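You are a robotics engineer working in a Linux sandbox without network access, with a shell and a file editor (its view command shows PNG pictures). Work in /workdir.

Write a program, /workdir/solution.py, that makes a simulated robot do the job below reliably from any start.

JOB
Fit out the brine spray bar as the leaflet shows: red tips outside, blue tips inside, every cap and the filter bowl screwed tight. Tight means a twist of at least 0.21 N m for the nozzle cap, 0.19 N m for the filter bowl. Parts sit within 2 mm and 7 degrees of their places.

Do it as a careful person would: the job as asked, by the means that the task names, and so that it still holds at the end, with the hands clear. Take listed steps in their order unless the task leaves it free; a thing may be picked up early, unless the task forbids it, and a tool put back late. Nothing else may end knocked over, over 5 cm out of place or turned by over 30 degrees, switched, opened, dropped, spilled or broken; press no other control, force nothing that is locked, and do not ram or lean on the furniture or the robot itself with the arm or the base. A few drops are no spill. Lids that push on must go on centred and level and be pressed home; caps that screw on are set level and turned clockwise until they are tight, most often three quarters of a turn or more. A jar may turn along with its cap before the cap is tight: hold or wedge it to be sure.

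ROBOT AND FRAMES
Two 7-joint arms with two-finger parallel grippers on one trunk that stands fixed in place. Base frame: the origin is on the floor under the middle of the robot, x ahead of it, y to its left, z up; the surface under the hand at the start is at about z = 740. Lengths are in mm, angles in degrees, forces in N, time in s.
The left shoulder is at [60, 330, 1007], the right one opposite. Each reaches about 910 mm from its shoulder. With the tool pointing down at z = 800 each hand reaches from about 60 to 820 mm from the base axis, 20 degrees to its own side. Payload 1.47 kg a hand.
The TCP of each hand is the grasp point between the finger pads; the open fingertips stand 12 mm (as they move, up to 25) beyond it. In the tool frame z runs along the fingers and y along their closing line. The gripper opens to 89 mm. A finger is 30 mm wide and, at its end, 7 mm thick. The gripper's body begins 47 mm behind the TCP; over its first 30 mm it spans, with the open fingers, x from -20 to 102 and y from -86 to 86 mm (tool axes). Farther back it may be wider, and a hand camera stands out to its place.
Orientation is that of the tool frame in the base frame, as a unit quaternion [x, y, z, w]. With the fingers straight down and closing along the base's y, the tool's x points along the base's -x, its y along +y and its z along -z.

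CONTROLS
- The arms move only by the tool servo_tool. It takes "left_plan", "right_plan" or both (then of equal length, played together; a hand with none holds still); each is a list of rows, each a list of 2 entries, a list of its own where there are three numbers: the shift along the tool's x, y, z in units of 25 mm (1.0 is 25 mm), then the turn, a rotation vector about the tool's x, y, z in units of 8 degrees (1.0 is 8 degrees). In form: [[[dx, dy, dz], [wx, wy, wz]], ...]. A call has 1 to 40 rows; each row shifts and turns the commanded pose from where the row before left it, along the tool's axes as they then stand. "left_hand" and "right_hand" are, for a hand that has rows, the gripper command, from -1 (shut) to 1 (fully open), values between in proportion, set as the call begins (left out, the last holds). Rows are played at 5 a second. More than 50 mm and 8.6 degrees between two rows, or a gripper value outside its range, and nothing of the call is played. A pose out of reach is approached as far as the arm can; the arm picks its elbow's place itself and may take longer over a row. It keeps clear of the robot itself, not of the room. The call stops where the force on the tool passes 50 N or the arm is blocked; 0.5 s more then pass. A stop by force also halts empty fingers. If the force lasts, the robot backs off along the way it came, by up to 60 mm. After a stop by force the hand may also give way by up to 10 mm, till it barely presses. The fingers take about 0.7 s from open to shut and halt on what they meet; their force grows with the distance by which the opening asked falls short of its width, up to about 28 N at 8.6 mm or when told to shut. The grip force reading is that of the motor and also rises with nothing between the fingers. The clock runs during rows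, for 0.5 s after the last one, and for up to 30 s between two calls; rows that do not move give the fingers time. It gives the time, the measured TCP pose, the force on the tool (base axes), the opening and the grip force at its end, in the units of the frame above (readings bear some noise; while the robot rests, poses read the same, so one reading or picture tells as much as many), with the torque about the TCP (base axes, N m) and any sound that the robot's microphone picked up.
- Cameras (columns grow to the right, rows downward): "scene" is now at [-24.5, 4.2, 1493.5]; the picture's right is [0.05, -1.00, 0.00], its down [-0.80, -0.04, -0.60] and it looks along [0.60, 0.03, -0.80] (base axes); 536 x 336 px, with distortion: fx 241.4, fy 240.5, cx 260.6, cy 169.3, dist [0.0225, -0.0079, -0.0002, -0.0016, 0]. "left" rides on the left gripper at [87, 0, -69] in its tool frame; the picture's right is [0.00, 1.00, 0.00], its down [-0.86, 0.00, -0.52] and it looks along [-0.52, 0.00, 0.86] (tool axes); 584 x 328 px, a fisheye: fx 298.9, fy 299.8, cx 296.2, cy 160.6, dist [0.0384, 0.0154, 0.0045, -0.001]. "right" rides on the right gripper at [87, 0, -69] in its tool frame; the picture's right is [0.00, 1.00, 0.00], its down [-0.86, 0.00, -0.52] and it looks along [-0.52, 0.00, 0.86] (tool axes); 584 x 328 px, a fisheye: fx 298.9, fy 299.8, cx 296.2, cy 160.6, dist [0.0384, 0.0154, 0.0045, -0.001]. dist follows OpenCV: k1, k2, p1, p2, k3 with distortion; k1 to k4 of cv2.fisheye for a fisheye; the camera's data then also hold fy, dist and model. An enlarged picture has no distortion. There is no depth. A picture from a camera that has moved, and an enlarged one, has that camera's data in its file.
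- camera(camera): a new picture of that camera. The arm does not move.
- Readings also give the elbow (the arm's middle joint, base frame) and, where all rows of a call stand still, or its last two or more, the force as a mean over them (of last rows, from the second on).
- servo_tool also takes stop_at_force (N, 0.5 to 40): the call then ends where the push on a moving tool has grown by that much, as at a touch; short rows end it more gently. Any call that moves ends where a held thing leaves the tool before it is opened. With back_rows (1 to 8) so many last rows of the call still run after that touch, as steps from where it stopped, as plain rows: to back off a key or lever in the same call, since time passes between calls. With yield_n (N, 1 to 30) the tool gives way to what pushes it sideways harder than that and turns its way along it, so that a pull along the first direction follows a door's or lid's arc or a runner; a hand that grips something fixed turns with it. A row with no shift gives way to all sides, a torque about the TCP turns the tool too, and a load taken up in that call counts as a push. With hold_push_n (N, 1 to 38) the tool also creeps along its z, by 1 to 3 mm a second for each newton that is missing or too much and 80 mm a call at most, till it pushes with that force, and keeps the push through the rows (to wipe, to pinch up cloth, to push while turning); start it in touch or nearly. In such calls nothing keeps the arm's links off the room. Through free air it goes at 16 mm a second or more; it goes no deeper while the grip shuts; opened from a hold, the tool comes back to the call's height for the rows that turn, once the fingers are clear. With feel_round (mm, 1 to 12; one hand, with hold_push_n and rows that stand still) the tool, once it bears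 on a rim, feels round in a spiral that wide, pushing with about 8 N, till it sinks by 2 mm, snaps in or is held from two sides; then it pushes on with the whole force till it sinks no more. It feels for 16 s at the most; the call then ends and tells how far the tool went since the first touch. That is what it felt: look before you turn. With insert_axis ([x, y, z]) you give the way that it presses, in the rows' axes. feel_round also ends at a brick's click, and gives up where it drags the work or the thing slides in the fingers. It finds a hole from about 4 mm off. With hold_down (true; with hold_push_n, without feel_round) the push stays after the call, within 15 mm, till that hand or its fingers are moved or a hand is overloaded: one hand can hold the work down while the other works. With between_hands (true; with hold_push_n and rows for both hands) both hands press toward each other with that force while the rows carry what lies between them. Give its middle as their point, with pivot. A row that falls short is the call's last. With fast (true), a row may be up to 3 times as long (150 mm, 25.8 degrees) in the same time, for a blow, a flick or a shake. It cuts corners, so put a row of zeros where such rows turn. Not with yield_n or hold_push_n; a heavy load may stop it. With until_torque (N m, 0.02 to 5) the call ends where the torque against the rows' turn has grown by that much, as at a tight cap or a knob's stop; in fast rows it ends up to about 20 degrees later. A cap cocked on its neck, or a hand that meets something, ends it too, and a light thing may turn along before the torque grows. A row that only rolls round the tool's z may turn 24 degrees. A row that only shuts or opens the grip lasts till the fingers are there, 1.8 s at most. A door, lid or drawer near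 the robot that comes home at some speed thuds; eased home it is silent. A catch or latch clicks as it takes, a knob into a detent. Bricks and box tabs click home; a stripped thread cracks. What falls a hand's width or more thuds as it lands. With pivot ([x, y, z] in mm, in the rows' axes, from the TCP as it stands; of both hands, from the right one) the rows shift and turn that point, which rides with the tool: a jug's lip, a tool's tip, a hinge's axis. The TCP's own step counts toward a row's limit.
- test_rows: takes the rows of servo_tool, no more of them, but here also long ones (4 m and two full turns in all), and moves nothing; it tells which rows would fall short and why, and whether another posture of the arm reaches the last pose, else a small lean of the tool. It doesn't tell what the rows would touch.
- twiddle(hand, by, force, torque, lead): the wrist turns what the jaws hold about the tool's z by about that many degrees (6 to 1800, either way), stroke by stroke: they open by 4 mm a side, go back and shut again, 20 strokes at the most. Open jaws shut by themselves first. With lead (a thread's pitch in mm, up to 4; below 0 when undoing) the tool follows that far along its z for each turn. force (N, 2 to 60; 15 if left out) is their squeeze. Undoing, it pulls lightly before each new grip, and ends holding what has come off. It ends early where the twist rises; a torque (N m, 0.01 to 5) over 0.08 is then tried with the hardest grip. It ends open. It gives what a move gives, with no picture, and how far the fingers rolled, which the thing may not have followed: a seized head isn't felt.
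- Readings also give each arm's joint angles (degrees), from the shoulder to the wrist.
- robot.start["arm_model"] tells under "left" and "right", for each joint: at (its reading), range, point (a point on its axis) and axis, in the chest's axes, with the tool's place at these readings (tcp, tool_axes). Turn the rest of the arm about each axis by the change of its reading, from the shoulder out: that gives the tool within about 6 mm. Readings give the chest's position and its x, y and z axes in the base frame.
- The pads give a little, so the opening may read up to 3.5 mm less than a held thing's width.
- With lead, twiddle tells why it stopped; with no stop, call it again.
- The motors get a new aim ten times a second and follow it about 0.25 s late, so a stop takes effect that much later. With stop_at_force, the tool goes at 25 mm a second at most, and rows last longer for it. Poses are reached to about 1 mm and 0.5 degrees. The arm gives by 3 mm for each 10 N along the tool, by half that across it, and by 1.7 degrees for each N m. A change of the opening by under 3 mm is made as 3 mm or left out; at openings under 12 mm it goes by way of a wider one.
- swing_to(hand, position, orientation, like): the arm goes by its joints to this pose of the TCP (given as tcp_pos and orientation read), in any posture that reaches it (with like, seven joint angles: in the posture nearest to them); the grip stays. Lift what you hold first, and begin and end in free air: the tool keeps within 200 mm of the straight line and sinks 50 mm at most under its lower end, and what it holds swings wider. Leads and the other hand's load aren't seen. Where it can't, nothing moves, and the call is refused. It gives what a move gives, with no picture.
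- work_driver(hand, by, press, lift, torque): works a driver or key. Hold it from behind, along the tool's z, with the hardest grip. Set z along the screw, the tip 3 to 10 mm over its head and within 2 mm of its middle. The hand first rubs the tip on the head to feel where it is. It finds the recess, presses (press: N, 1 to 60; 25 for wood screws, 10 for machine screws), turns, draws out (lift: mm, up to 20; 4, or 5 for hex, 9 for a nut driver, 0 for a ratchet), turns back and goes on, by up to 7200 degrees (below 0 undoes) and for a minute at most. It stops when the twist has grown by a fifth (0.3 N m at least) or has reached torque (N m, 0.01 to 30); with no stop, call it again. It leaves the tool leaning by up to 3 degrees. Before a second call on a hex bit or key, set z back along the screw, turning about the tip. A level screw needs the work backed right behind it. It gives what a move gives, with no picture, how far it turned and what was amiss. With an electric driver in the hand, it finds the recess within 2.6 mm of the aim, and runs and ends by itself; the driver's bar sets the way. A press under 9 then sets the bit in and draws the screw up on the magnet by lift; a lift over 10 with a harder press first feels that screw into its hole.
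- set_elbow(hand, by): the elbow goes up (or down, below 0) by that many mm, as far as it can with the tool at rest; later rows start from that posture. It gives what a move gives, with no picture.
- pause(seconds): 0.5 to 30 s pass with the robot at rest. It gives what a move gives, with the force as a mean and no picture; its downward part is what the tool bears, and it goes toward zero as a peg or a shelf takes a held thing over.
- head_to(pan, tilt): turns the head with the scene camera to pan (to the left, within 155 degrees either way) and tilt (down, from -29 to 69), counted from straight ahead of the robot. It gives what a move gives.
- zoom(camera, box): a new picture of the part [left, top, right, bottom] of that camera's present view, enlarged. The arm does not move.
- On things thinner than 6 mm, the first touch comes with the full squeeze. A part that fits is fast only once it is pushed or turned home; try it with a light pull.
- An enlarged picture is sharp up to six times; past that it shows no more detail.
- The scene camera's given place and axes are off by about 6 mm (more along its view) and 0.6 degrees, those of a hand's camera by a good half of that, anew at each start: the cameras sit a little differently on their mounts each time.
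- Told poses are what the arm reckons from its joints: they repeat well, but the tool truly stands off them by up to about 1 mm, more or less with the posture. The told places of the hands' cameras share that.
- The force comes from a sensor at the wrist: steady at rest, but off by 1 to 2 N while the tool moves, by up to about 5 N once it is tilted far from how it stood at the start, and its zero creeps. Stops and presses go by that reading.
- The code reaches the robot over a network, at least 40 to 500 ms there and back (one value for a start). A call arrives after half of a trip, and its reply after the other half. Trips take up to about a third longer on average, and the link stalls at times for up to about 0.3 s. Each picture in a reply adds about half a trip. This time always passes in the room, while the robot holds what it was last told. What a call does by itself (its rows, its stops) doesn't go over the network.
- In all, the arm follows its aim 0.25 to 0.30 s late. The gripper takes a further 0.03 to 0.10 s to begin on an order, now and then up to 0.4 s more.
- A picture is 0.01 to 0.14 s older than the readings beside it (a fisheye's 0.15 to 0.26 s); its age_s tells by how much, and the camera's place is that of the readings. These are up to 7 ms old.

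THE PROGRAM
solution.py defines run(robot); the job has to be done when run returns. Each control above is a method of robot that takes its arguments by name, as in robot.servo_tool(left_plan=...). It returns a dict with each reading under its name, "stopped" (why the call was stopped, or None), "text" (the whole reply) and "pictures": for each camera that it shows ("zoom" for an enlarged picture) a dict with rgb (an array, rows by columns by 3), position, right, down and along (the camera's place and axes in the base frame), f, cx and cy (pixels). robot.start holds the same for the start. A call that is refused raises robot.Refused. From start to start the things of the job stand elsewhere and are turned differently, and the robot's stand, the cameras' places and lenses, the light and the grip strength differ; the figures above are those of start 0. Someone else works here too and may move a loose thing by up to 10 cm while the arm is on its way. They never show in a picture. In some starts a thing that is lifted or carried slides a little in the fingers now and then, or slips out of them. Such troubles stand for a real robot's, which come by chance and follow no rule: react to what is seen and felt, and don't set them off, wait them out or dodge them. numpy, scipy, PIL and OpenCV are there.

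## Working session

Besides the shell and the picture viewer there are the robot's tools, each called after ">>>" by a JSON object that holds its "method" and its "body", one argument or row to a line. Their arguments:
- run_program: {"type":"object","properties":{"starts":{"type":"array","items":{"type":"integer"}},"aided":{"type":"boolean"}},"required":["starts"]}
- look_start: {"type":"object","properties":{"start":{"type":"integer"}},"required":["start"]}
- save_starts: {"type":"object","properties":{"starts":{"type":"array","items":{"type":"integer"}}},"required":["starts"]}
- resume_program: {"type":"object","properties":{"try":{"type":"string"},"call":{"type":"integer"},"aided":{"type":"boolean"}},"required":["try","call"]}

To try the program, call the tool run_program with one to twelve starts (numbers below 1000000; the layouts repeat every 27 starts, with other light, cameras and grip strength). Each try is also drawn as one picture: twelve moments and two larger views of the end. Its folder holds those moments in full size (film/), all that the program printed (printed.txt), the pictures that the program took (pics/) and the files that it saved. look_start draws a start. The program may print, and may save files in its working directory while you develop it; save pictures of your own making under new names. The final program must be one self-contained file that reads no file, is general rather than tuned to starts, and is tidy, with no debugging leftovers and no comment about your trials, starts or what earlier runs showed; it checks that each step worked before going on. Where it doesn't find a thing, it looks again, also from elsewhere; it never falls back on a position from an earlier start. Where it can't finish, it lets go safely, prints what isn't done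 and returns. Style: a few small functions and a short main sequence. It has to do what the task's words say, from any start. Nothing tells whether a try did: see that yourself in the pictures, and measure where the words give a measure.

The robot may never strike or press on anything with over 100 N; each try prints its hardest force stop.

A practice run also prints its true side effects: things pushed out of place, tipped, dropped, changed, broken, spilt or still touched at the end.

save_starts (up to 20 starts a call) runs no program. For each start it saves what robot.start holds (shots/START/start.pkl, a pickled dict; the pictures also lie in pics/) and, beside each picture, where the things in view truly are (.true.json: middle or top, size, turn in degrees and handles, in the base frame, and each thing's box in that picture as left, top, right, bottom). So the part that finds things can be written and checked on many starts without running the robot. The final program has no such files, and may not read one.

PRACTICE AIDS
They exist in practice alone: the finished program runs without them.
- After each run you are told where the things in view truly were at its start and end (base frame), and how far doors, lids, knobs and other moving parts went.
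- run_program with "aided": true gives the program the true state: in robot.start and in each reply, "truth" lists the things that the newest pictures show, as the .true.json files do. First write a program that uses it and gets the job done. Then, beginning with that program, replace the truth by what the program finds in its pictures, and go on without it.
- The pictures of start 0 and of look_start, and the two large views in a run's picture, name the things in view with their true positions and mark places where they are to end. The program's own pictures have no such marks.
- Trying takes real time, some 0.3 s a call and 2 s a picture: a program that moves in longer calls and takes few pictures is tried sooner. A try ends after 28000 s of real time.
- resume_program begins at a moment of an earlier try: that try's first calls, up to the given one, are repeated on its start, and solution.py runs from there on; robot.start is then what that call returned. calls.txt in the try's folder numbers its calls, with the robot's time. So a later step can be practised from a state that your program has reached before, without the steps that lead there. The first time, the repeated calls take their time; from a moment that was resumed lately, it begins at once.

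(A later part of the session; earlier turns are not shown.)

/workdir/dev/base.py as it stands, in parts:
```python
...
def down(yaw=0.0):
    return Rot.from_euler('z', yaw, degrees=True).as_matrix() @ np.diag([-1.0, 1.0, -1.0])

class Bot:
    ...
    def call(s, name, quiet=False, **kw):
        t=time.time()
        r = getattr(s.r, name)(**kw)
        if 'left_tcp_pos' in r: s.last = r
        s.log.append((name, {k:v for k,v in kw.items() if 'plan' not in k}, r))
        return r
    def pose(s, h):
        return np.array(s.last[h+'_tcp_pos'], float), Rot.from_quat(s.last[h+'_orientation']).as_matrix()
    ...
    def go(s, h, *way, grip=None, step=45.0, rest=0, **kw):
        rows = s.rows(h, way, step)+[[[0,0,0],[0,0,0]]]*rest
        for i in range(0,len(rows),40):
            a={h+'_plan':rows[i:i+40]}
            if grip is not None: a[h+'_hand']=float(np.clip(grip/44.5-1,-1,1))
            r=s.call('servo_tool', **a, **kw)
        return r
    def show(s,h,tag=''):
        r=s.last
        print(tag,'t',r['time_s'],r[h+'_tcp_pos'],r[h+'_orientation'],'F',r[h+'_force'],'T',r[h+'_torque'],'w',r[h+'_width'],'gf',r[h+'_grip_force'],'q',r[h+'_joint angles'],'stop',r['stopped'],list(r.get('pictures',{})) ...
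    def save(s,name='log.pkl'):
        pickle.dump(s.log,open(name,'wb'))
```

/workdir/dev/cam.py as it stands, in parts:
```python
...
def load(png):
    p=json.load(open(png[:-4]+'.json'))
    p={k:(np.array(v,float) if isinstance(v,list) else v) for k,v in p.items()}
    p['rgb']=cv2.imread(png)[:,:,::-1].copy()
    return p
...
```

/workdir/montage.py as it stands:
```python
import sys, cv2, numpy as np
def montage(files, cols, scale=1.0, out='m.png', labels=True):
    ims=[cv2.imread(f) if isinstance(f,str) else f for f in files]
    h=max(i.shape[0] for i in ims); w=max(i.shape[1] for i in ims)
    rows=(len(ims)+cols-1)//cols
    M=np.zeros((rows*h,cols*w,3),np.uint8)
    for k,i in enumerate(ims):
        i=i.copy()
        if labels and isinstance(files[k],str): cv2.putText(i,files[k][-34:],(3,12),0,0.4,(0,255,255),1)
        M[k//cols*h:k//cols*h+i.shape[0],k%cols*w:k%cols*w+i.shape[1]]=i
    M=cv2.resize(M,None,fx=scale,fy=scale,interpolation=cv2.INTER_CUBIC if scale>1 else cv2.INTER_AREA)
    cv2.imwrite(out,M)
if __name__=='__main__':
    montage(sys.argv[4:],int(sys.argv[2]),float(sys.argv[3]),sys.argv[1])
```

View /workdir/v/a.png

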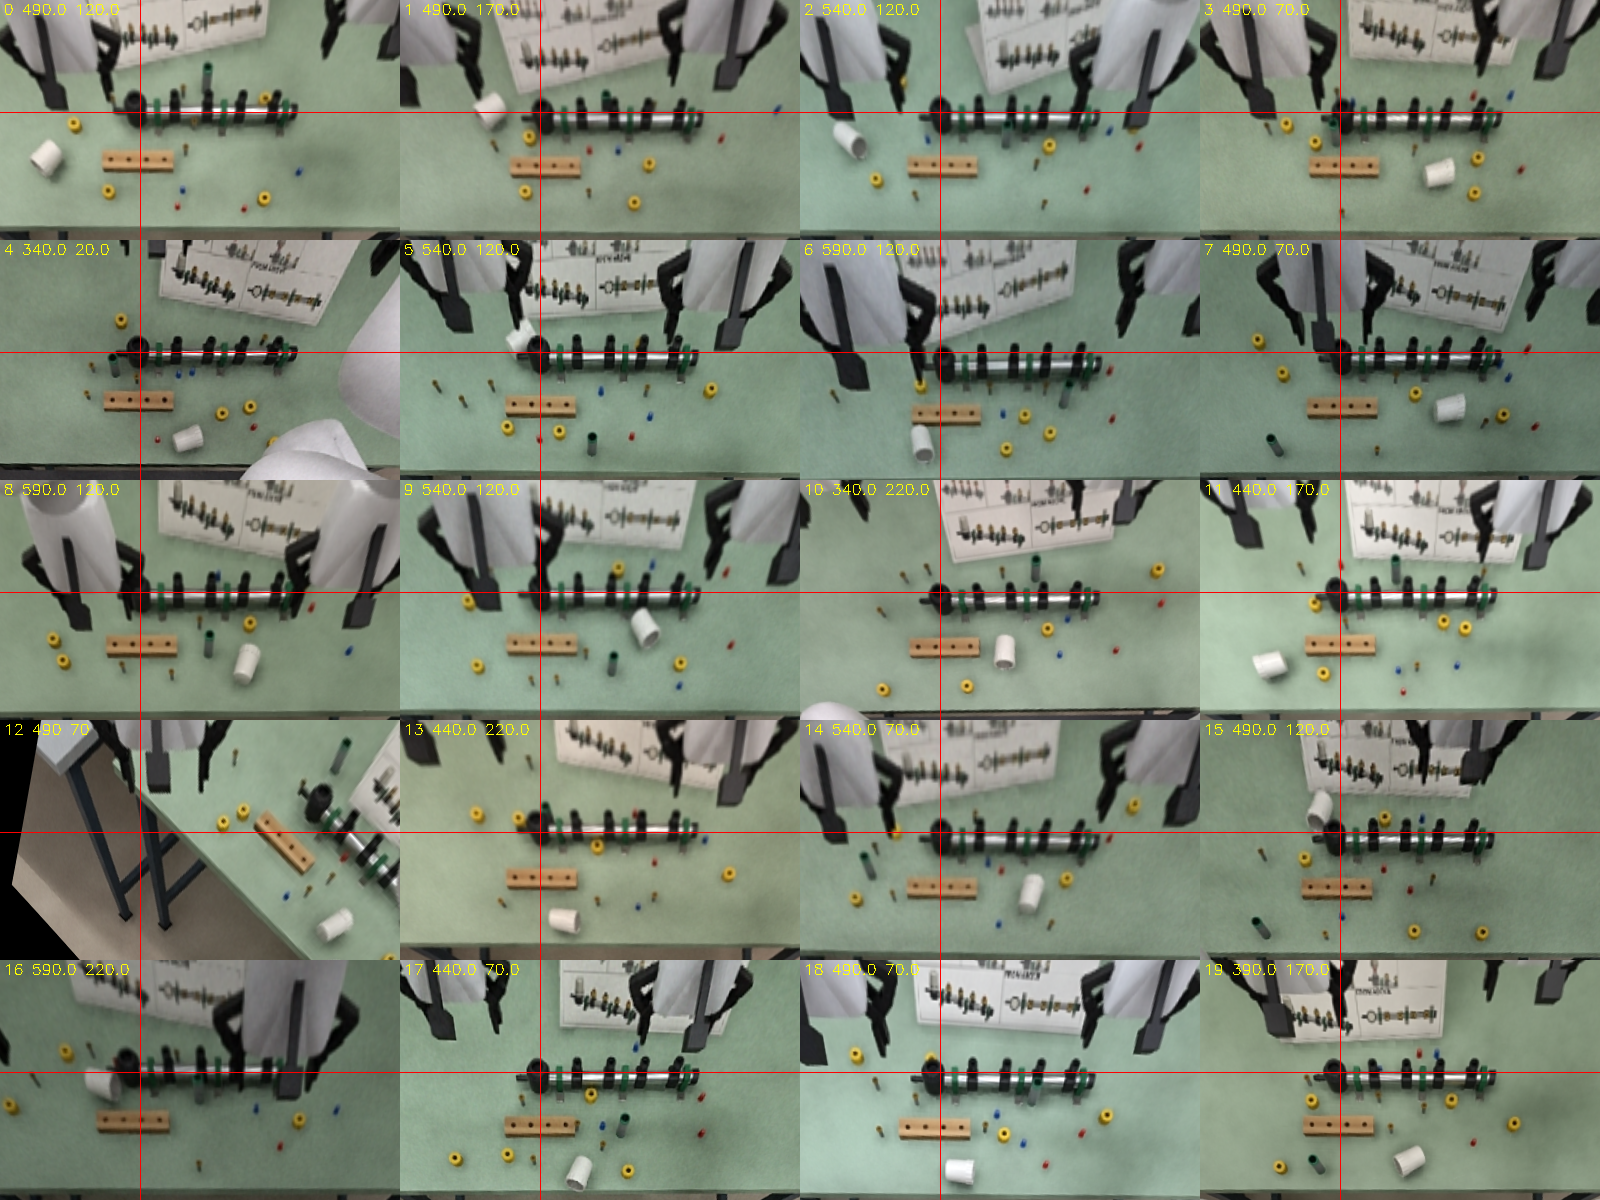

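```bash
cd /workdir; python3 montage.py v/a.png 3 1 $(for i in 12 13 14 15 16 17 18 19; do echo shots/$i/pics/000_scene.png; done) shots/12/pics/000_left.png shots/12/pics/000_right.png shots/4/pics/000_right.png shots/4/pics/000_left.png
python3 - <<'EOF'
import pickle,json
import numpy as np
allp=[]
for s in range(20):
    d=pickle.load(open(f'shots/{s}/start.pkl','rb'))
    print(s,d['left_tcp_pos'],d['left_orientation'],d['left_joint angles'],'\n  ',d['right_tcp_pos'],d['right_orientation'],d['right_joint angles'],d['head pan, tilt'],d['chest position'])
    th={}
    for c in ['scene','left','right']:
        for t in json.load(open(f'shots/{s}/pics/000_{c}.true.json'))['things']:
            th[(t['name'],tuple(t['centre']))]=t
    if s in(4,12): 
        for k in sorted(th): print('     ',k,th[k]['yaw'],th[k]['size'])
    for k in th:
        if 'leaf' not in k[0] and 'block' not in k[0]:
            p=np.array(k[1]); allp.append((min(np.hypot(p[0]-60,p[1]-330),np.hypot(p[0]-60,p[1]+330)),s,k))
print(sorted(allp)[-12:]); print(sorted(allp)[:8])
EOF
```

```text
0 [427.3, 177.5, 1010.5] [0.001, 1.0, 0.0, 0.0] [38.9, -15.8, -14.7, 125.5, -4.2, 70.0, -153.8] 
   [498.9, -282.6, 1013.2] [-0.001, 1.0, -0.001, 0.0] [74.0, -15.6, -61.4, 116.4, -14.5, 71.9, -162.0] [3.1, 53.1] [0.1, -0.0, 1006.9]
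1 [389.4, 249.6, 1070.7] [0.0, 1.0, 0.001, 0.0] [64.8, -36.6, -36.8, 124.7, -21.0, 86.4, -144.7] 
   [440.1, -142.6, 1040.7] [0.001, 1.0, 0.0, -0.001] [83.3, -17.7, -50.0, 115.9, -13.8, 76.2, -141.8] [2.1, 52.6] [0.1, -0.0, 1006.9]
2 [422.2, 189.9, 1048.7] [0.0, 1.0, 0.0, 0.0] [38.8, -18.4, -15.1, 121.5, -4.9, 76.4, -154.4] 
   [420.1, -193.8, 1040.7] [0.001, 1.0, 0.0, 0.001] [81.8, -30.8, -48.6, 122.3, -23.0, 79.9, -138.2] [-1.7, 50.5] [0.1, -0.1, 1007.0]
3 [372.1, 121.2, 1073.8] [0.001, 1.0, 0.0, 0.0] [61.0, -22.0, -22.1, 119.4, -8.2, 81.2, -138.5] 
   [411.5, -212.1, 1085.2] [0.001, 1.0, 0.0, 0.001] [79.1, -33.0, -44.5, 117.2, -22.5, 87.7, -139.5] [-11.9, 53.4] [-0.2, 0.1, 1007.0]
4 [462.3, -20.1, 1022.5] [0.0, 1.0, -0.001, 0.0] [30.8, 10.9, 11.4, 94.6, -2.2, 74.7, -137.4] 
   [346.8, -364.4, 1109.9] [0.0, 1.0, 0.0, 0.0] [-61.0, -46.5, 31.8, 123.7, 22.7, 97.5, 145.3] [-3.6, 61.5] [-0.0, -0.1, 1007.1]
      ('blue spray tip', (412.0, -85.0, 749.0)) 150.0 [15.0, 15.0, 18.0]
      ('blue spray tip', (419.0, -121.0, 749.0)) -1.0 [15.0, 15.0, 18.0]
      ('filter bowl', (235.0, -105.0, 765.0)) 108.0 [54.0, 54.0, 68.0]
      ('filter screen', (420.0, 81.0, 770.0)) 48.0 [25.0, 25.0, 60.0]
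      ('leaflet', (673.0, -255.0, 873.0)) -100.0 [420.0, 193.0, 265.0]
      ('nozzle cap', (232.0, -335.0, 748.0)) 123.0 [32.0, 32.0, 16.0]
      ('nozzle cap', (308.0, -197.0, 748.0)) -127.0 [32.0, 32.0, 16.0]
      ('nozzle cap', (325.0, -270.0, 748.0)) 100.0 [32.0, 32.0, 16.0]
      ('nozzle cap', (548.0, 66.0, 748.0)) -66.0 [32.0, 32.0, 16.0]
      ('red spray tip', (242.0, -30.0, 749.0)) 110.0 [15.0, 15.0, 18.0]
      ('red spray tip', (276.0, -282.0, 749.0)) -43.0 [15.0, 15.0, 18.0]
      ('strainer block', (340.0, 20.0, 749.0)) -90.0 [180.0, 44.0, 18.0]
      ('tip strainer', (352.0, 152.0, 754.0)) 161.0 [15.0, 15.0, 28.0]
      ('tip strainer', (395.0, 24.0, 754.0)) -49.0 [15.0, 15.0, 28.0]
      ('tip strainer', (423.0, 139.0, 754.0)) -39.0 [15.0, 15.0, 28.0]
      ('tip strainer', (495.0, -301.0, 754.0)) 142.0 [15.0, 15.0, 28.0]
5 [436.5, 154.0, 1071.8] [0.0, 1.0, 0.0, 0.001] [40.0, -12.8, -13.2, 112.9, -2.9, 79.5, -152.3] 
   [428.4, -175.6, 1058.4] [0.001, 1.0, 0.0, 0.001] [83.8, -26.4, -49.2, 117.1, -20.0, 81.3, -139.1] [1.8, 51.6] [0.0, -0.1, 1006.9]
6 [362.3, 147.7, 1116.5] [0.0, 1.0, 0.0, 0.0] [60.7, -25.8, -22.1, 115.0, -9.4, 89.1, -139.2] 
   [441.2, -235.1, 1096.7] [0.001, 1.0, 0.001, 0.001] [95.4, -40.9, -55.3, 110.2, -32.7, 95.0, -135.3] [1.3, 49.0] [0.0, 0.1, 1007.0]
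7 [388.2, 51.4, 1062.0] [0.001, 1.0, 0.0, 0.0] [33.9, -9.6, 5.8, 111.6, 1.0, 77.9, -140.6] 
   [448.9, -309.1, 1035.7] [0.0, 1.0, 0.0, 0.0] [65.1, -30.0, -50.0, 122.3, -22.9, 79.0, -156.2] [-7.5, 54.3] [0.1, 0.0, 1007.2]
8 [438.9, 145.3, 1023.1] [0.001, 1.0, 0.0, 0.0] [40.1, -11.2, -13.0, 119.3, -2.7, 71.7, -151.9] 
   [411.0, -212.2, 1058.6] [0.0, 1.0, 0.0, 0.001] [79.1, -34.0, -45.7, 121.8, -23.9, 84.0, -138.7] [-2.5, 40.3] [-0.0, -0.1, 1006.8]
9 [374.2, 116.7, 1086.6] [-0.001, 1.0, -0.001, 0.0] [60.7, -20.9, -21.6, 116.5, -7.5, 83.0, -138.5] 
   [406.1, -221.3, 1084.3] [0.0, 1.0, 0.0, 0.0] [78.5, -35.2, -43.9, 118.4, -23.5, 88.6, -139.2] [2.7, 52.6] [0.0, -0.0, 1007.0]
10 [428.5, 318.9, 1032.4] [0.0, 1.0, 0.0, 0.0] [53.6, -30.5, -41.6, 126.5, -20.2, 78.0, -159.5] 
   [443.9, -128.7, 1010.4] [-0.001, 1.0, 0.0, -0.001] [47.0, -8.8, -18.2, 118.8, -2.9, 69.6, -150.1] [8.0, 59.7] [-0.0, 0.1, 1007.0]
11 [419.2, 194.6, 1063.7] [0.001, 1.0, 0.0, 0.0] [38.4, -19.2, -14.9, 119.7, -5.0, 79.0, -154.8] 
   [429.0, -173.5, 1020.4] [0.0, 1.0, 0.0, 0.0] [82.3, -25.2, -50.2, 122.9, -19.8, 74.7, -139.7] [6.7, 56.2] [-0.2, -0.1, 1006.9]
12 [390.9, -22.2, 1104.3] [0.0, 1.0, 0.0, 0.0] [41.7, 1.4, 5.2, 92.7, -0.1, 85.8, -133.1] 
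   [358.0, -400.2, 1115.7] [0.0, 1.0, 0.0, 0.0] [-56.1, -38.4, 27.5, 121.2, 16.7, 93.8, 147.2] [-48.0, 50.3] [0.0, -0.0, 1007.0]
      ('blue spray tip', (428.0, -719.0, 749.0)) -49.0 [15.0, 15.0, 18.0]
      ('blue spray tip', (473.0, -304.0, 749.0)) -170.0 [15.0, 15.0, 18.0]
      ('filter bowl', (382.0, -416.0, 765.0)) 120.0 [54.0, 54.0, 68.0]
      ('filter screen', (809.0, -433.0, 770.0)) 20.0 [25.0, 25.0, 60.0]
      ('nozzle cap', (303.0, -567.0, 748.0)) -146.0 [32.0, 32.0, 16.0]
      ('nozzle cap', (375.0, -740.0, 748.0)) 69.0 [32.0, 32.0, 16.0]
      ('nozzle cap', (660.0, -138.0, 748.0)) -134.0 [32.0, 32.0, 16.0]
      ('nozzle cap', (691.0, -190.0, 748.0)) -69.0 [32.0, 32.0, 16.0]
      ('red spray tip', (285.0, -654.0, 749.0)) -48.0 [15.0, 15.0, 18.0]
      ('red spray tip', (574.0, -454.0, 749.0)) -68.0 [15.0, 15.0, 18.0]
      ('tip strainer', (477.0, -355.0, 754.0)) -33.0 [15.0, 15.0, 28.0]
      ('tip strainer', (511.0, -413.0, 754.0)) 164.0 [15.0, 15.0, 28.0]
      ('tip strainer', (825.0, -167.0, 754.0)) 6.0 [15.0, 15.0, 28.0]
13 [402.4, 228.4, 1096.9] [0.0, 1.0, 0.001, -0.001] [36.0, -24.1, -15.0, 118.1, -6.1, 85.4, -157.3] 
   [373.3, -118.9, 1077.8] [0.001, 1.0, 0.0, 0.0] [61.5, -21.4, -22.4, 118.2, -8.1, 81.9, -138.2] [4.5, 53.9] [0.0, 0.1, 1007.0]
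14 [426.8, 179.0, 1032.9] [0.001, 1.0, 0.0, 0.0] [39.2, -16.5, -14.8, 122.5, -4.3, 73.5, -153.8] 
   [398.4, -235.8, 1092.7] [0.001, 1.0, 0.0, 0.0] [77.2, -37.8, -42.5, 118.5, -24.5, 91.2, -139.2] [3.0, 52.7] [0.0, 0.0, 1007.0]
15 [507.4, 396.1, 1049.5] [0.001, 1.0, 0.001, 0.0] [-89.8, -20.9, 70.1, 108.6, 20.0, 79.4, 155.2] 
   [479.9, -110.0, 1039.6] [0.001, 1.0, 0.0, 0.0] [23.5, -1.0, 4.1, 106.1, 0.0, 74.9, -152.3] [8.9, 54.1] [-0.0, -0.3, 1007.0]
16 [408.1, 345.1, 1091.7] [0.001, 1.0, 0.0, 0.001] [-62.8, -38.1, 41.6, 119.3, 24.2, 90.9, 152.4] 
   [384.5, -76.4, 1078.6] [0.001, 1.0, 0.0, 0.0] [40.5, -13.0, -2.1, 112.3, -0.5, 80.7, -141.5] [4.7, 49.1] [0.0, 0.1, 1007.1]
17 [434.9, 158.4, 1029.3] [0.0, 1.0, 0.0, 0.0] [39.8, -13.2, -13.7, 120.2, -3.3, 72.7, -152.6] 
   [427.2, -178.8, 1016.0] [0.001, 1.0, 0.0, 0.0] [81.9, -26.2, -50.3, 124.1, -20.7, 74.4, -139.4] [-2.2, 57.2] [-0.0, 0.0, 1007.0]
18 [362.7, 146.6, 1105.4] [0.001, 1.0, 0.001, 0.0] [60.5, -25.9, -22.1, 117.0, -9.6, 87.3, -139.1] 
   [467.7, -259.3, 1012.6] [0.0, 1.0, 0.0, 0.0] [89.2, -35.9, -63.6, 120.3, -32.4, 79.4, -142.6] [-4.3, 54.4] [-0.0, 0.1, 1006.9]
19 [367.1, 136.3, 1076.1] [0.0, 1.0, 0.0, 0.0] [61.2, -24.8, -22.9, 120.9, -9.5, 82.3, -138.4] 
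   [426.6, -182.0, 1057.1] [0.001, 1.0, -0.001, 0.002] [83.0, -27.7, -48.8, 118.1, -20.9, 81.4, -139.0] [-2.7, 58.7] [0.1, 0.1, 1007.0]
[(np.float64(705.2269138369579), 16, ('nozzle cap', (763.0, 386.0, 748.0))), (np.float64(706.5436999931427), 6, ('tip strainer', (750.0, 178.0, 754.0))), (np.float64(707.8170667623098), 2, ('nozzle cap', (761.0, 232.0, 748.0))), (np.float64(709.454015423128), 9, ('blue spray tip', (750.0, -165.0, 749.0))), (np.float64(711.9171300088234), 14, ('nozzle cap', (765.0, -429.0, 748.0))), (np.float64(719.3364998385665), 9, ('nozzle cap', (733.0, -76.0, 748.0))), (np.float64(724.1892017974309), 16, ('tip strainer', (749.0, 107.0, 754.0))), (np.float64(754.6721142323996), 8, ('blue spray tip', (771.0, -77.0, 749.0))), (np.float64(756.0489402148514), 12, ('filter screen', (809.0, -433.0, 770.0))), (np.float64(781.9565205303937), 8, ('tip strainer', (820.0, 146.0, 754.0))), (np.float64(782.1726152199398), 12, ('tip strainer', (825.0, -167.0, 754.0))), (np.float64(801.1797551111736), 16, ('nozzle cap', (840.0, -147.0, 748.0)))]
[(np.float64(172.07265907168403), 4, ('nozzle cap', (232.0, -335.0, 748.0))), (np.float64(180.93645293306707), 10, ('nozzle cap', (233.0, 383.0, 748.0))), (np.float64(221.2690669750293), 4, ('red spray tip', (276.0, -282.0, 749.0))), (np.float64(224.1428116179504), 19, ('nozzle cap', (284.0, 322.0, 748.0))), (np.float64(244.80604567698077), 10, ('nozzle cap', (239.0, 163.0, 748.0))), (np.float64(247.315587862957), 19, ('filter screen', (282.0, 221.0, 770.0))), (np.float64(271.7075633838705), 4, ('nozzle cap', (325.0, -270.0, 748.0))), (np.float64(281.41250860613854), 4, ('nozzle cap', (308.0, -197.0, 748.0)))]
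```

View /workdir/v/a.png

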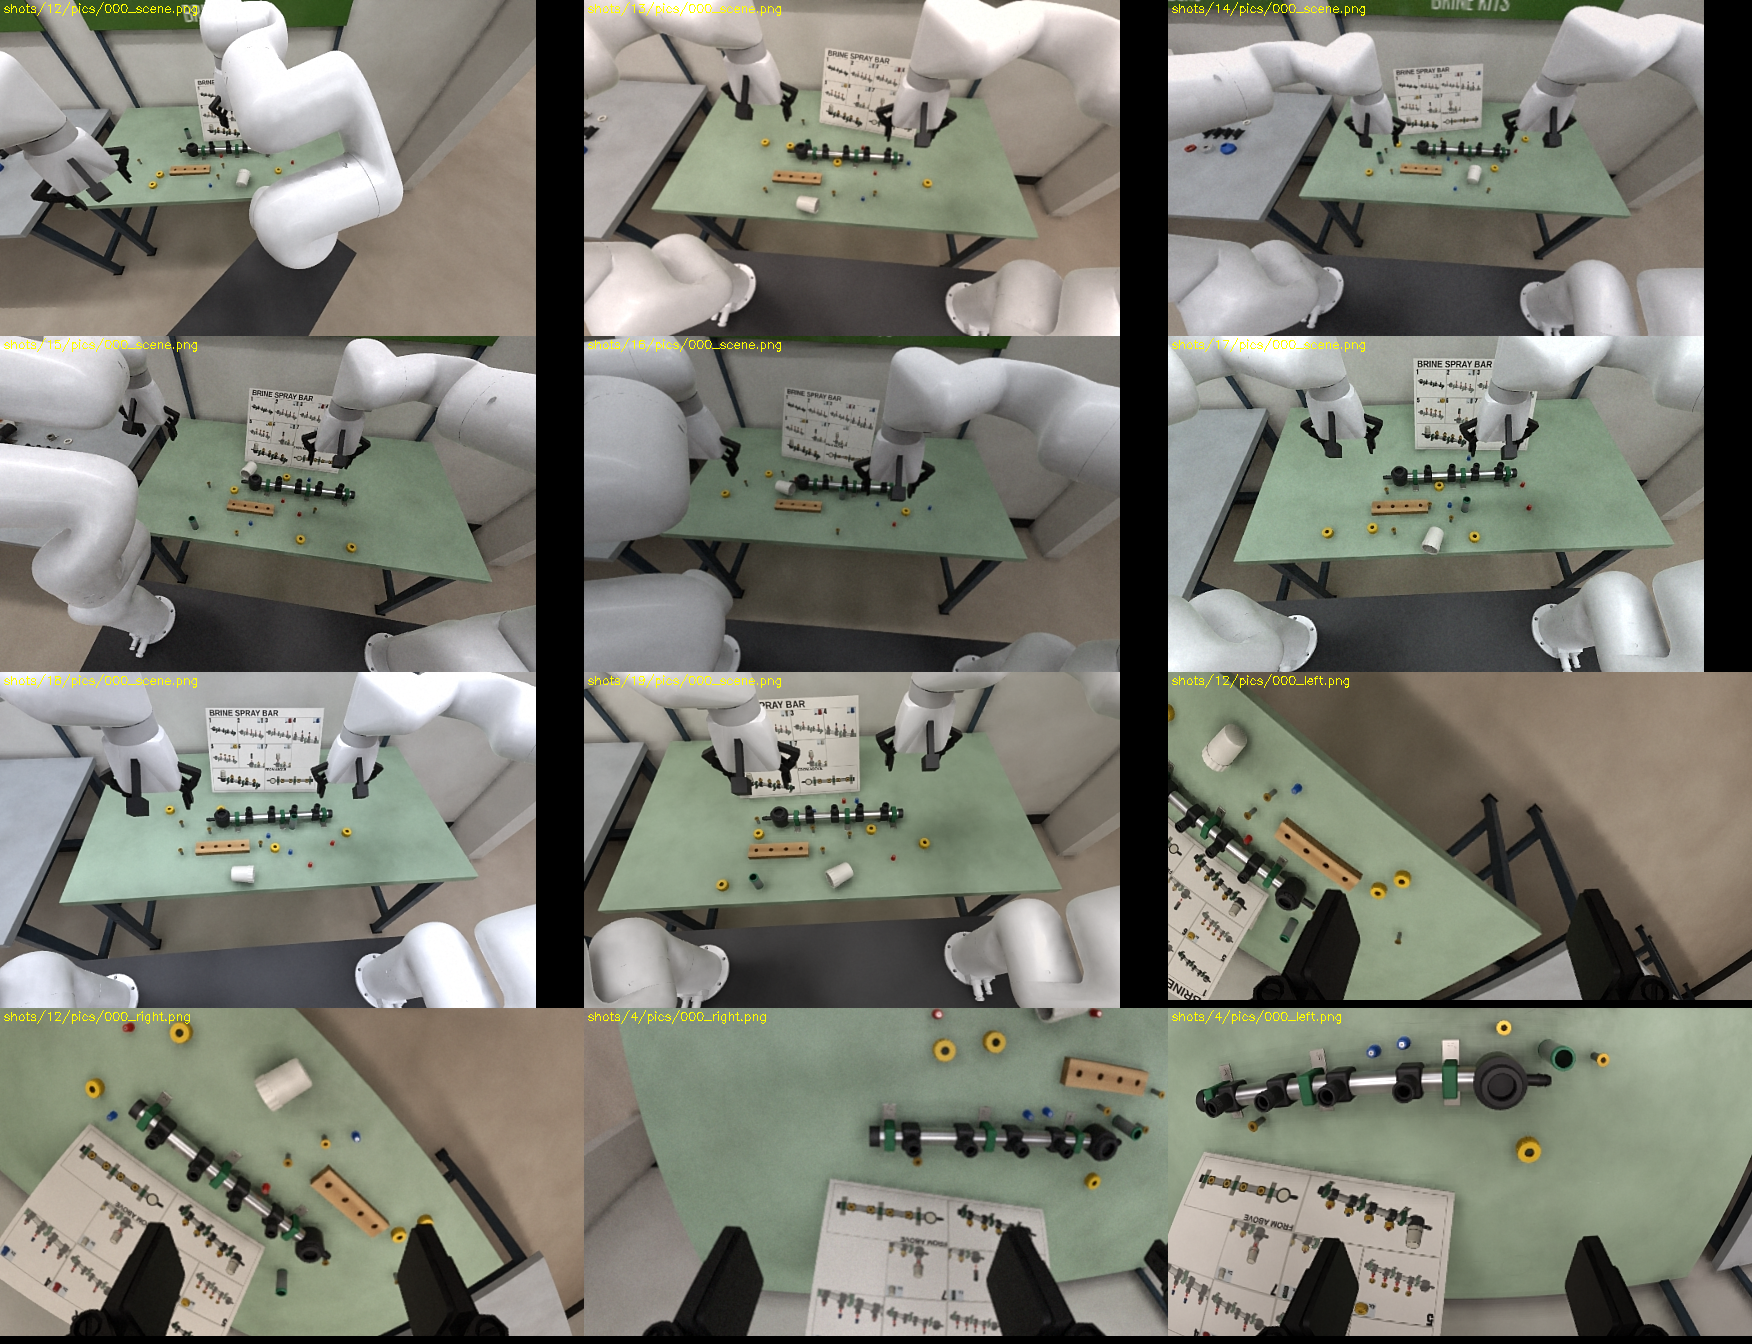

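```bash
cd /workdir; cat >> dev/base.py <<'EOF'

def proj(p,X):
    X=np.asarray(X,float); M=np.array([p['right'],p['down'],p['along']],float).T; c=(X-p['position'])@M
    x,y=c[...,0]/c[...,2],c[...,1]/c[...,2]
    if p.get('model')=='fisheye':
        r=np.hypot(c[...,0],c[...,1])+1e-12; t=np.arctan2(r,c[...,2]); k=p['dist']
        td=t*(1+k[0]*t**2+k[1]*t**4+k[2]*t**6+k[3]*t**8); x,y=c[...,0]/r*td,c[...,1]/r*td
    return np.stack([p['f']*x+p['cx'],p.get('fy',p['f'])*y+p['cy']],-1)
def handcam(b,h):
    p,R=b.pose(h); c=dict(b.r.start['pictures'][h]); p0=np.array(b.r.start[h+'_tcp_pos']); R0=Rot.from_quat(b.r.start[h+'_orientation']).as_matrix()
    c['position']=p+R@R0.T@(c['position']-p0)
    for k in ('right','down','along'): c[k]=R@R0.T@c[k]
    return c
def zoom_at(b,h,X,half,tag=''):
    c=handcam(b,h) if h!='scene' else b.r.start['pictures']['scene']
    u,v=proj(c,X); H,W=c['rgb'].shape[:2]
    hx=half if h!='scene' else half*1.5
    u=np.clip(u,hx,W-hx); v=np.clip(v,half,H-half)
    r=b.call('zoom',camera=h,box=[int(u-hx),int(v-half),int(u+hx),int(v+half)])
    r['readings']=b.last; r['tag']=tag
    return r['pictures']['zoom']
def lean(yaw,a):
    return down(yaw)@Rot.from_euler('y',a,degrees=True).as_matrix()
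EOF
cat > dev/e2.py <<'EOF'
def run(robot):
    b=Bot(robot); h='left'
    def still(): b.call('pause',seconds=1.0)
    # fingers
    b.go(h,([400,-60,930],down(0)))
    for w in (89,60,32,15):
        b.go(h,([400,-60,930],down(0)),grip=w,rest=4); still(); b.show(h)
        p,R=b.pose(h)
        if w>40:
            for s in (-1,1): zoom_at(b,h,p+R@[0,s*(w/2+4),15],55,f'finger{w}')
        else: zoom_at(b,h,p+R@[0,0,15],70,f'finger{w}')
    # touch the table
    b.go(h,([420,-80,790],down(0)),grip=15); still()
    b.go(h,([420,-80,755],down(0)),stop_at_force=3,step=2); b.show(h,'touch'); still(); b.show(h,'touch')
    b.go(h,([420,-80,900],down(0)))
    N=np.array([600,25,815]); F=np.array([600,115,800])
    for pos,yaw in [([600,25,860],0),([630,25,880],0),([570,25,900],0),([600,25,860],90),([600,25,880],135),([600,25,870],45)]:
        b.go(h,(b.pose(h)[0]*[1,1,0]+[0,0,900],None),(np.array(pos)*[1,1,0]+[0,0,900],down(yaw)),(pos,None),grip=60); still(); b.show(h)
        zoom_at(b,h,N,55,'nozzle')
        zoom_at(b,h,N-[0,0,40],160,'wide')
    for pos,yaw in [([600,115,860],0),([630,115,880],0),([600,115,860],90),([600,115,880],135)]:
        b.go(h,(b.pose(h)[0]*[1,1,0]+[0,0,900],None),(np.array(pos)*[1,1,0]+[0,0,900],down(yaw)),(pos,None),grip=80); still(); b.show(h)
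        zoom_at(b,h,F,90,'head')
    b.go(h,([600,115,950],down(90)),([560,-50,950],down(0)),grip=89); still()
    b.call('camera',camera=h); zoom_at(b,h,[600,-120,780],160,'bar'); zoom_at(b,h,[600,60,780],160,'bar')
    b.go(h,([420,-50,880],down(0)),grip=89); still()
    zoom_at(b,h,[600,-120,780],160,'bar'); zoom_at(b,h,[600,60,780],160,'bar')
    # hand's shape, seen by the scene camera
    c=robot.start['pictures']['scene']; P=np.array([470,60,960.]); d=P+[60,0,60]-c['position']; d/=np.linalg.norm(d)
    tilt=np.degrees(np.arcsin(-d[2]))
    b.go('right',([400,-450,1013],down(0)))
    for yaw,w in ((0,89),(0,20),(90,20),(180,20),(180,89)):
        R=Rot.from_euler('y',-tilt*0.6,degrees=True).as_matrix()
        R=R.T@down(yaw) if False else Rot.from_euler('y',tilt*0.8,degrees=True).as_matrix()@down(yaw)
        b.go(h,(P,R),grip=w,rest=3); still(); b.show(h,'shape')
        p,R=b.pose(h)
        zoom_at(b,'scene',p+R@[0,0,-70],60,'shape')
    b.save()
EOF
cat dev/base.py dev/e2.py > solution.py
```

```text
(no output)
```

>>> {"method": "run_program", "body": {
  "starts": [0]
}}

```text
start 0: the program ran to its end; ended at 103 s after 81 calls; force stops 0; side effects: none; picture: runs/004_start0/film.png
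truly, at the start (base frame, mm): tip strainer middle [635.0, 181.0, 754.0], turned 34.0 degrees; red spray tip middle [379.0, 20.0, 749.0], turned 159.0 degrees; tip strainer middle [662.0, 4.0, 754.0], turned -173.0 degrees; blue spray tip middle [468.0, -294.0, 749.0], turned -24.0 degrees; tip strainer middle [580.0, -23.0, 754.0], turned -102.0 degrees; blue spray tip middle [420.0, 6.0, 749.0], turned -18.0 degrees; tip strainer middle [515.0, -2.0, 754.0], turned -176.0 degrees; red spray tip middle [373.0, -152.0, 749.0], turned 180.0 degrees; filter screen middle [680.0, -55.0, 770.0], turned 82.0 degrees; nozzle cap middle [412.0, 195.0, 748.0], turned -174.0 degrees; nozzle cap middle [582.0, 281.0, 748.0], turned -59.0 degrees; nozzle cap middle [646.0, -205.0, 748.0], turned 155.0 degrees; nozzle cap middle [396.0, -202.0, 748.0], turned 135.0 degrees; filter bowl middle [486.0, 343.0, 765.0], turned -37.0 degrees; strainer block middle [490.0, 120.0, 749.0], turned -90.0 degrees
truly, at the end (base frame, mm): tip strainer middle [635.0, 181.0, 754.0], turned 34.0 degrees; red spray tip middle [379.0, 20.0, 749.0], turned 159.0 degrees; tip strainer middle [662.0, 4.0, 754.0], turned -173.0 degrees; blue spray tip middle [468.0, -294.0, 749.0], turned -24.0 degrees; tip strainer middle [580.0, -23.0, 754.0], turned -102.0 degrees; blue spray tip middle [420.0, 6.0, 749.0], turned -18.0 degrees; tip strainer middle [515.0, -2.0, 754.0], turned -176.0 degrees; red spray tip middle [373.0, -152.0, 749.0], turned 180.0 degrees; filter screen middle [680.0, -55.0, 770.0], turned 82.0 degrees; nozzle cap middle [412.0, 195.0, 748.0], turned -174.0 degrees; nozzle cap middle [582.0, 281.0, 748.0], turned -59.0 degrees; nozzle cap middle [646.0, -205.0, 748.0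], turned 155.0 degrees; nozzle cap middle [396.0, -202.0, 748.0], turned 135.0 degrees; filter bowl middle [486.0, 343.0, 765.0], turned -37.0 degrees; strainer block middle [490.0, 120.0, 749.0], turned -90.0 degrees; leaflet middle [863.0, 18.0, 873.0], turned -77.0 degrees
-5.0, 86.2, 3.4, 59.0, -152.4] stop None []
 t 34.4 [629.4, 25.1, 880.8] [-0.002, 1.0, 0.001, 0.002] F [0.1, -0.2, 0.0] T [0.02, 0.01, 0.0] w 60.1 gf 0.0 q [31.2, 39.3, -4.3, 75.6, 2.8, 65.1, -153.1] stop None []
 t 37.6 [569.9, 25.1, 899.4] [0.002, 1.0, -0.001, 0.0] F [-0.2, 0.0, -0.1] T [0.0, -0.03, 0.0] w 60.1 gf 0.0 q [35.6, 27.3, -5.9, 91.7, 3.1, 61.1, -151.2] stop None []
 t 43.7 [601.0, 24.3, 861.1] [0.708, -0.706, 0.001, 0.001] F [0.1, 0.1, 0.3] T [-0.01, 0.02, 0.0] w 60.1 gf 0.1 q [44.0, 36.6, -19.2, 85.5, 13.2, 60.2, -68.1] stop None []
 t 47.8 [599.6, 25.4, 879.9] [0.923, -0.384, -0.003, -0.003] F [-0.3, 0.2, 0.1] T [-0.03, -0.06, 0.0] w 60.1 gf 0.1 q [50.0, 36.8, -27.5, 84.1, 17.6, 63.7, -25.9] stop None []
 t 53.9 [599.0, 25.9, 869.5] [-0.385, 0.923, -0.002, 0.003] F [-0.1, 0.0, 0.0] T [-0.01, -0.02, 0.0] w 60.1 gf 0.1 q [38.0, 34.3, -11.1, 86.3, 7.1, 59.8, -109.5] stop None []
 t 58.1 [600.8, 114.7, 859.7] [0.002, 1.0, -0.002, -0.003] F [-0.1, 0.3, 0.3] T [-0.04, -0.02, 0.0] w 80.1 gf 0.0 q [26.4, 27.8, -5.6, 97.7, 3.6, 54.8, -160.9] stop None []
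 t 61.2 [629.8, 114.7, 880.1] [0.002, 1.0, -0.002, 0.001] F [-0.1, 0.3, 0.2] T [-0.05, -0.01, 0.0] w 80.1 gf 0.1 q [26.8, 31.5, -7.8, 88.6, 4.8, 60.1, -162.4] stop None []
 t 66.5 [600.1, 115.8, 860.1] [0.709, -0.705, -0.001, -0.003] F [0.3, 0.1, 0.4] T [-0.02, 0.05, 0.0] w 80.1 gf 0.0 q [39.7, 29.1, -21.3, 97.9, 12.0, 55.4, -75.7] stop None []
 t 70.6 [600.3, 114.7, 879.9] [0.923, -0.384, -0.003, 0.0] F [0.1, 0.1, 0.3] T [-0.02, 0.02, 0.0] w 80.1 gf 0.1 q [45.6, 29.2, -28.8, 96.0, 15.9, 59.2, -33.6] stop None []
shape t 86.0 [469.0, 59.9, 959.8] [0.0, 0.96, -0.002, -0.278] F [-0.3, 0.6, -0.2] T [-0.08, -0.03, 0.04] w 88.9 gf 0.1 q [30.5, 29.2, -6.0, 78.9, 16.2, 101.6, -156.4] stop None []
shape t 89.1 [471.0, 59.9, 959.9] [-0.002, 0.961, 0.003, -0.278] F [-0.3, 0.3, -0.3] T [-0.04, -0.02, 0.02] w 20.0 gf 0.1 q [30.6, 29.8, -6.0, 77.9, 15.9, 102.2, -156.1] stop None []
shape t 94.5 [469.6, 60.3, 960.6] [-0.679, 0.68, 0.193, -0.198] F [0.0, 0.3, -0.1] T [-0.04, 0.0, 0.02] w 20.0 gf 0.1 q [40.8, 30.2, -20.3, 78.7, 21.5, 103.1, -70.6] stop None []
shape t 99.8 [470.5, 60.2, 960.2] [0.96, -0.002, -0.282, -0.003] F [-0.3, 0.5, 0.1] T [-0.06, -0.04, 0.04] w 20.0 gf 0.1 q [50.5, 34.2, -35.1, 76.7, 27.6, 106.8, 15.0] stop None []
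shape t 103.0 [470.2, 60.1, 959.9] [0.961, 0.001, -0.277, 0.003] F [-0.3, 0.1, 0.0] T [-0.02, -0.03, 0.01] w 88.9 gf 0.1 q [50.8, 33.4, -35.3, 77.9, 27.8, 105.7, 15.1] stop None []
```

```bash
cd /workdir; d=$(ls -d runs/* | tail -1); ls $d/pics | grep png | tr '\n' ' '; cat $d/printed.txt
```

```text
000_left.png 000_right.png 000_scene.png 005_zoom.png 006_zoom.png 010_zoom.png 011_zoom.png 014_zoom.png 018_zoom.png 028_zoom.png 029_zoom.png 032_zoom.png 033_zoom.png 037_zoom.png 038_zoom.png 042_zoom.png 043_zoom.png 047_zoom.png 048_zoom.png 052_zoom.png 053_zoom.png 056_zoom.png 060_zoom.png 064_zoom.png 068_zoom.png 072_left.png 073_zoom.png 074_zoom.png 077_zoom.png 078_zoom.png 083_zoom.png 087_zoom.png 091_zoom.png 095_zoom.png 098_zoom.png  t 6.7 [399.4, -61.2, 929.0] [0.0, 1.0, 0.0, 0.0] F [0.0, -0.3, 0.2] T [0.05, 0.0, 0.0] w 88.9 gf 0.1 q [49.3, 11.1, -0.3, 109.6, 0.1, 59.3, -131.1] stop None []
 t 10.2 [400.3, -59.9, 930.0] [0.001, 1.0, 0.0, 0.0] F [-0.1, 0.0, 0.0] T [0.01, -0.02, 0.0] w 60.1 gf 0.1 q [49.2, 11.0, -0.4, 109.6, 0.1, 59.4, -131.2] stop None []
 t 13.7 [400.3, -59.9, 930.0] [0.0, 1.0, 0.0, 0.0] F [-0.1, 0.0, 0.1] T [0.0, -0.02, -0.01] w 32.0 gf 0.0 q [49.2, 11.0, -0.4, 109.6, 0.1, 59.4, -131.2] stop None []
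 t 17.2 [399.2, -59.9, 930.3] [-0.001, 1.0, 0.0, 0.0] F [-0.1, 0.1, 0.1] T [-0.02, -0.01, 0.0] w 14.8 gf 0.2 q [49.3, 10.9, -0.3, 109.8, 0.1, 59.4, -131.0] stop None []
touch t 24.0 [420.4, -80.0, 765.2] [-0.001, 1.0, 0.0, 0.0] F [0.3, -0.1, 0.6] T [0.0, 0.0, 0.0] w 14.8 gf 0.0 q [49.6, 30.9, -1.0, 110.4, 0.8, 38.7, -131.7] stop stopped in row 15 (left hand): the force on the tool changed by as much as was asked; the commanded pose now lies on the row's line, as far along as the tool got []
touch t 25.6 [420.4, -80.0, 765.2] [-0.001, 1.0, 0.0, 0.0] F [0.2, -0.4, 0.3] T [0.06, 0.02, 0.0] w 14.8 gf 0.0 q [49.6, 30.9, -1.0, 110.4, 0.8, 38.7, -131.7] stop None []
 t 31.3 [599.8, 26.0, 859.2] [-0.002, 1.0, 0.0, -0.002] F [0.0, 0.0, -0.2] T [0.0, -0.01, -0.01] w 60.1 gf 0.0 q [33.2, 35.0, -5.0, 86.2, 3.4, 59.0, -152.4] stop None []
 t 34.4 [629.4, 25.1, 880.8] [-0.002, 1.0, 0.001, 0.002] F [0.1, -0.2, 0.0] T [0.02, 0.01, 0.0] w 60.1 gf 0.0 q [31.2, 39.3, -4.3, 75.6, 2.8, 65.1, -153.1] stop None []
 t 37.6 [569.9, 25.1, 899.4] [0.002, 1.0, -0.001, 0.0] F [-0.2, 0.0, -0.1] T [0.0, -0.03, 0.0] w 60.1 gf 0.0 q [35.6, 27.3, -5.9, 91.7, 3.1, 61.1, -151.2] stop None []
 t 43.7 [601.0, 24.3, 861.1] [0.708, -0.706, 0.001, 0.001] F [0.1, 0.1, 0.3] T [-0.01, 0.02, 0.0] w 60.1 gf 0.1 q [44.0, 36.6, -19.2, 85.5, 13.2, 60.2, -68.1] stop None []
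 t 47.8 [599.6, 25.4, 879.9] [0.923, -0.384, -0.003, -0.003] F [-0.3, 0.2, 0.1] T [-0.03, -0.06, 0.0] w 60.1 gf 0.1 q [50.0, 36.8, -27.5, 84.1, 17.6, 63.7, -25.9] stop None []
 t 53.9 [599.0, 25.9, 869.5] [-0.385, 0.923, -0.002, 0.003] F [-0.1, 0.0, 0.0] T [-0.01, -0.02, 0.0] w 60.1 gf 0.1 q [38.0, 34.3, -11.1, 86.3, 7.1, 59.8, -109.5] stop None []
 t 58.1 [600.8, 114.7, 859.7] [0.002, 1.0, -0.002, -0.003] F [-0.1, 0.3, 0.3] T [-0.04, -0.02, 0.0] w 80.1 gf 0.0 q [26.4, 27.8, -5.6, 97.7, 3.6, 54.8, -160.9] stop None []
 t 61.2 [629.8, 114.7, 880.1] [0.002, 1.0, -0.002, 0.001] F [-0.1, 0.3, 0.2] T [-0.05, -0.01, 0.0] w 80.1 gf 0.1 q [26.8, 31.5, -7.8, 88.6, 4.8, 60.1, -162.4] stop None []
 t 66.5 [600.1, 115.8, 860.1] [0.709, -0.705, -0.001, -0.003] F [0.3, 0.1, 0.4] T [-0.02, 0.05, 0.0] w 80.1 gf 0.0 q [39.7, 29.1, -21.3, 97.9, 12.0, 55.4, -75.7] stop None []
 t 70.6 [600.3, 114.7, 879.9] [0.923, -0.384, -0.003, 0.0] F [0.1, 0.1, 0.3] T [-0.02, 0.02, 0.0] w 80.1 gf 0.1 q [45.6, 29.2, -28.8, 96.0, 15.9, 59.2, -33.6] stop None []
shape t 86.0 [469.0, 59.9, 959.8] [0.0, 0.96, -0.002, -0.278] F [-0.3, 0.6, -0.2] T [-0.08, -0.03, 0.04] w 88.9 gf 0.1 q [30.5, 29.2, -6.0, 78.9, 16.2, 101.6, -156.4] stop None []
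shape t 89.1 [471.0, 59.9, 959.9] [-0.002, 0.961, 0.003, -0.278] F [-0.3, 0.3, -0.3] T [-0.04, -0.02, 0.02] w 20.0 gf 0.1 q [30.6, 29.8, -6.0, 77.9, 15.9, 102.2, -156.1] stop None []
shape t 94.5 [469.6, 60.3, 960.6] [-0.679, 0.68, 0.193, -0.198] F [0.0, 0.3, -0.1] T [-0.04, 0.0, 0.02] w 20.0 gf 0.1 q [40.8, 30.2, -20.3, 78.7, 21.5, 103.1, -70.6] stop None []
shape t 99.8 [470.5, 60.2, 960.2] [0.96, -0.002, -0.282, -0.003] F [-0.3, 0.5, 0.1] T [-0.06, -0.04, 0.04] w 20.0 gf 0.1 q [50.5, 34.2, -35.1, 76.7, 27.6, 106.8, 15.0] stop None []
shape t 103.0 [470.2, 60.1, 959.9] [0.961, 0.001, -0.277, 0.003] F [-0.3, 0.1, 0.0] T [-0.02, -0.03, 0.01] w 88.9 gf 0.1 q [50.8, 33.4, -35.3, 77.9, 27.8, 105.7, 15.1] stop None []
```

```bash
cd /workdir; d=runs/004_start0/pics; python3 montage.py v/a.png 3 1 $d/{083,087,091,095,098}_zoom.png; python3 montage.py v/b.png 3 0.9 $d/{005,006,010,011,014,018}_zoom.png; python3 montage.py v/c.png 3 0.9 $d/{028,032,037,042,047,052,056,064,068}_zoom.png
```

```text
(no output)
```

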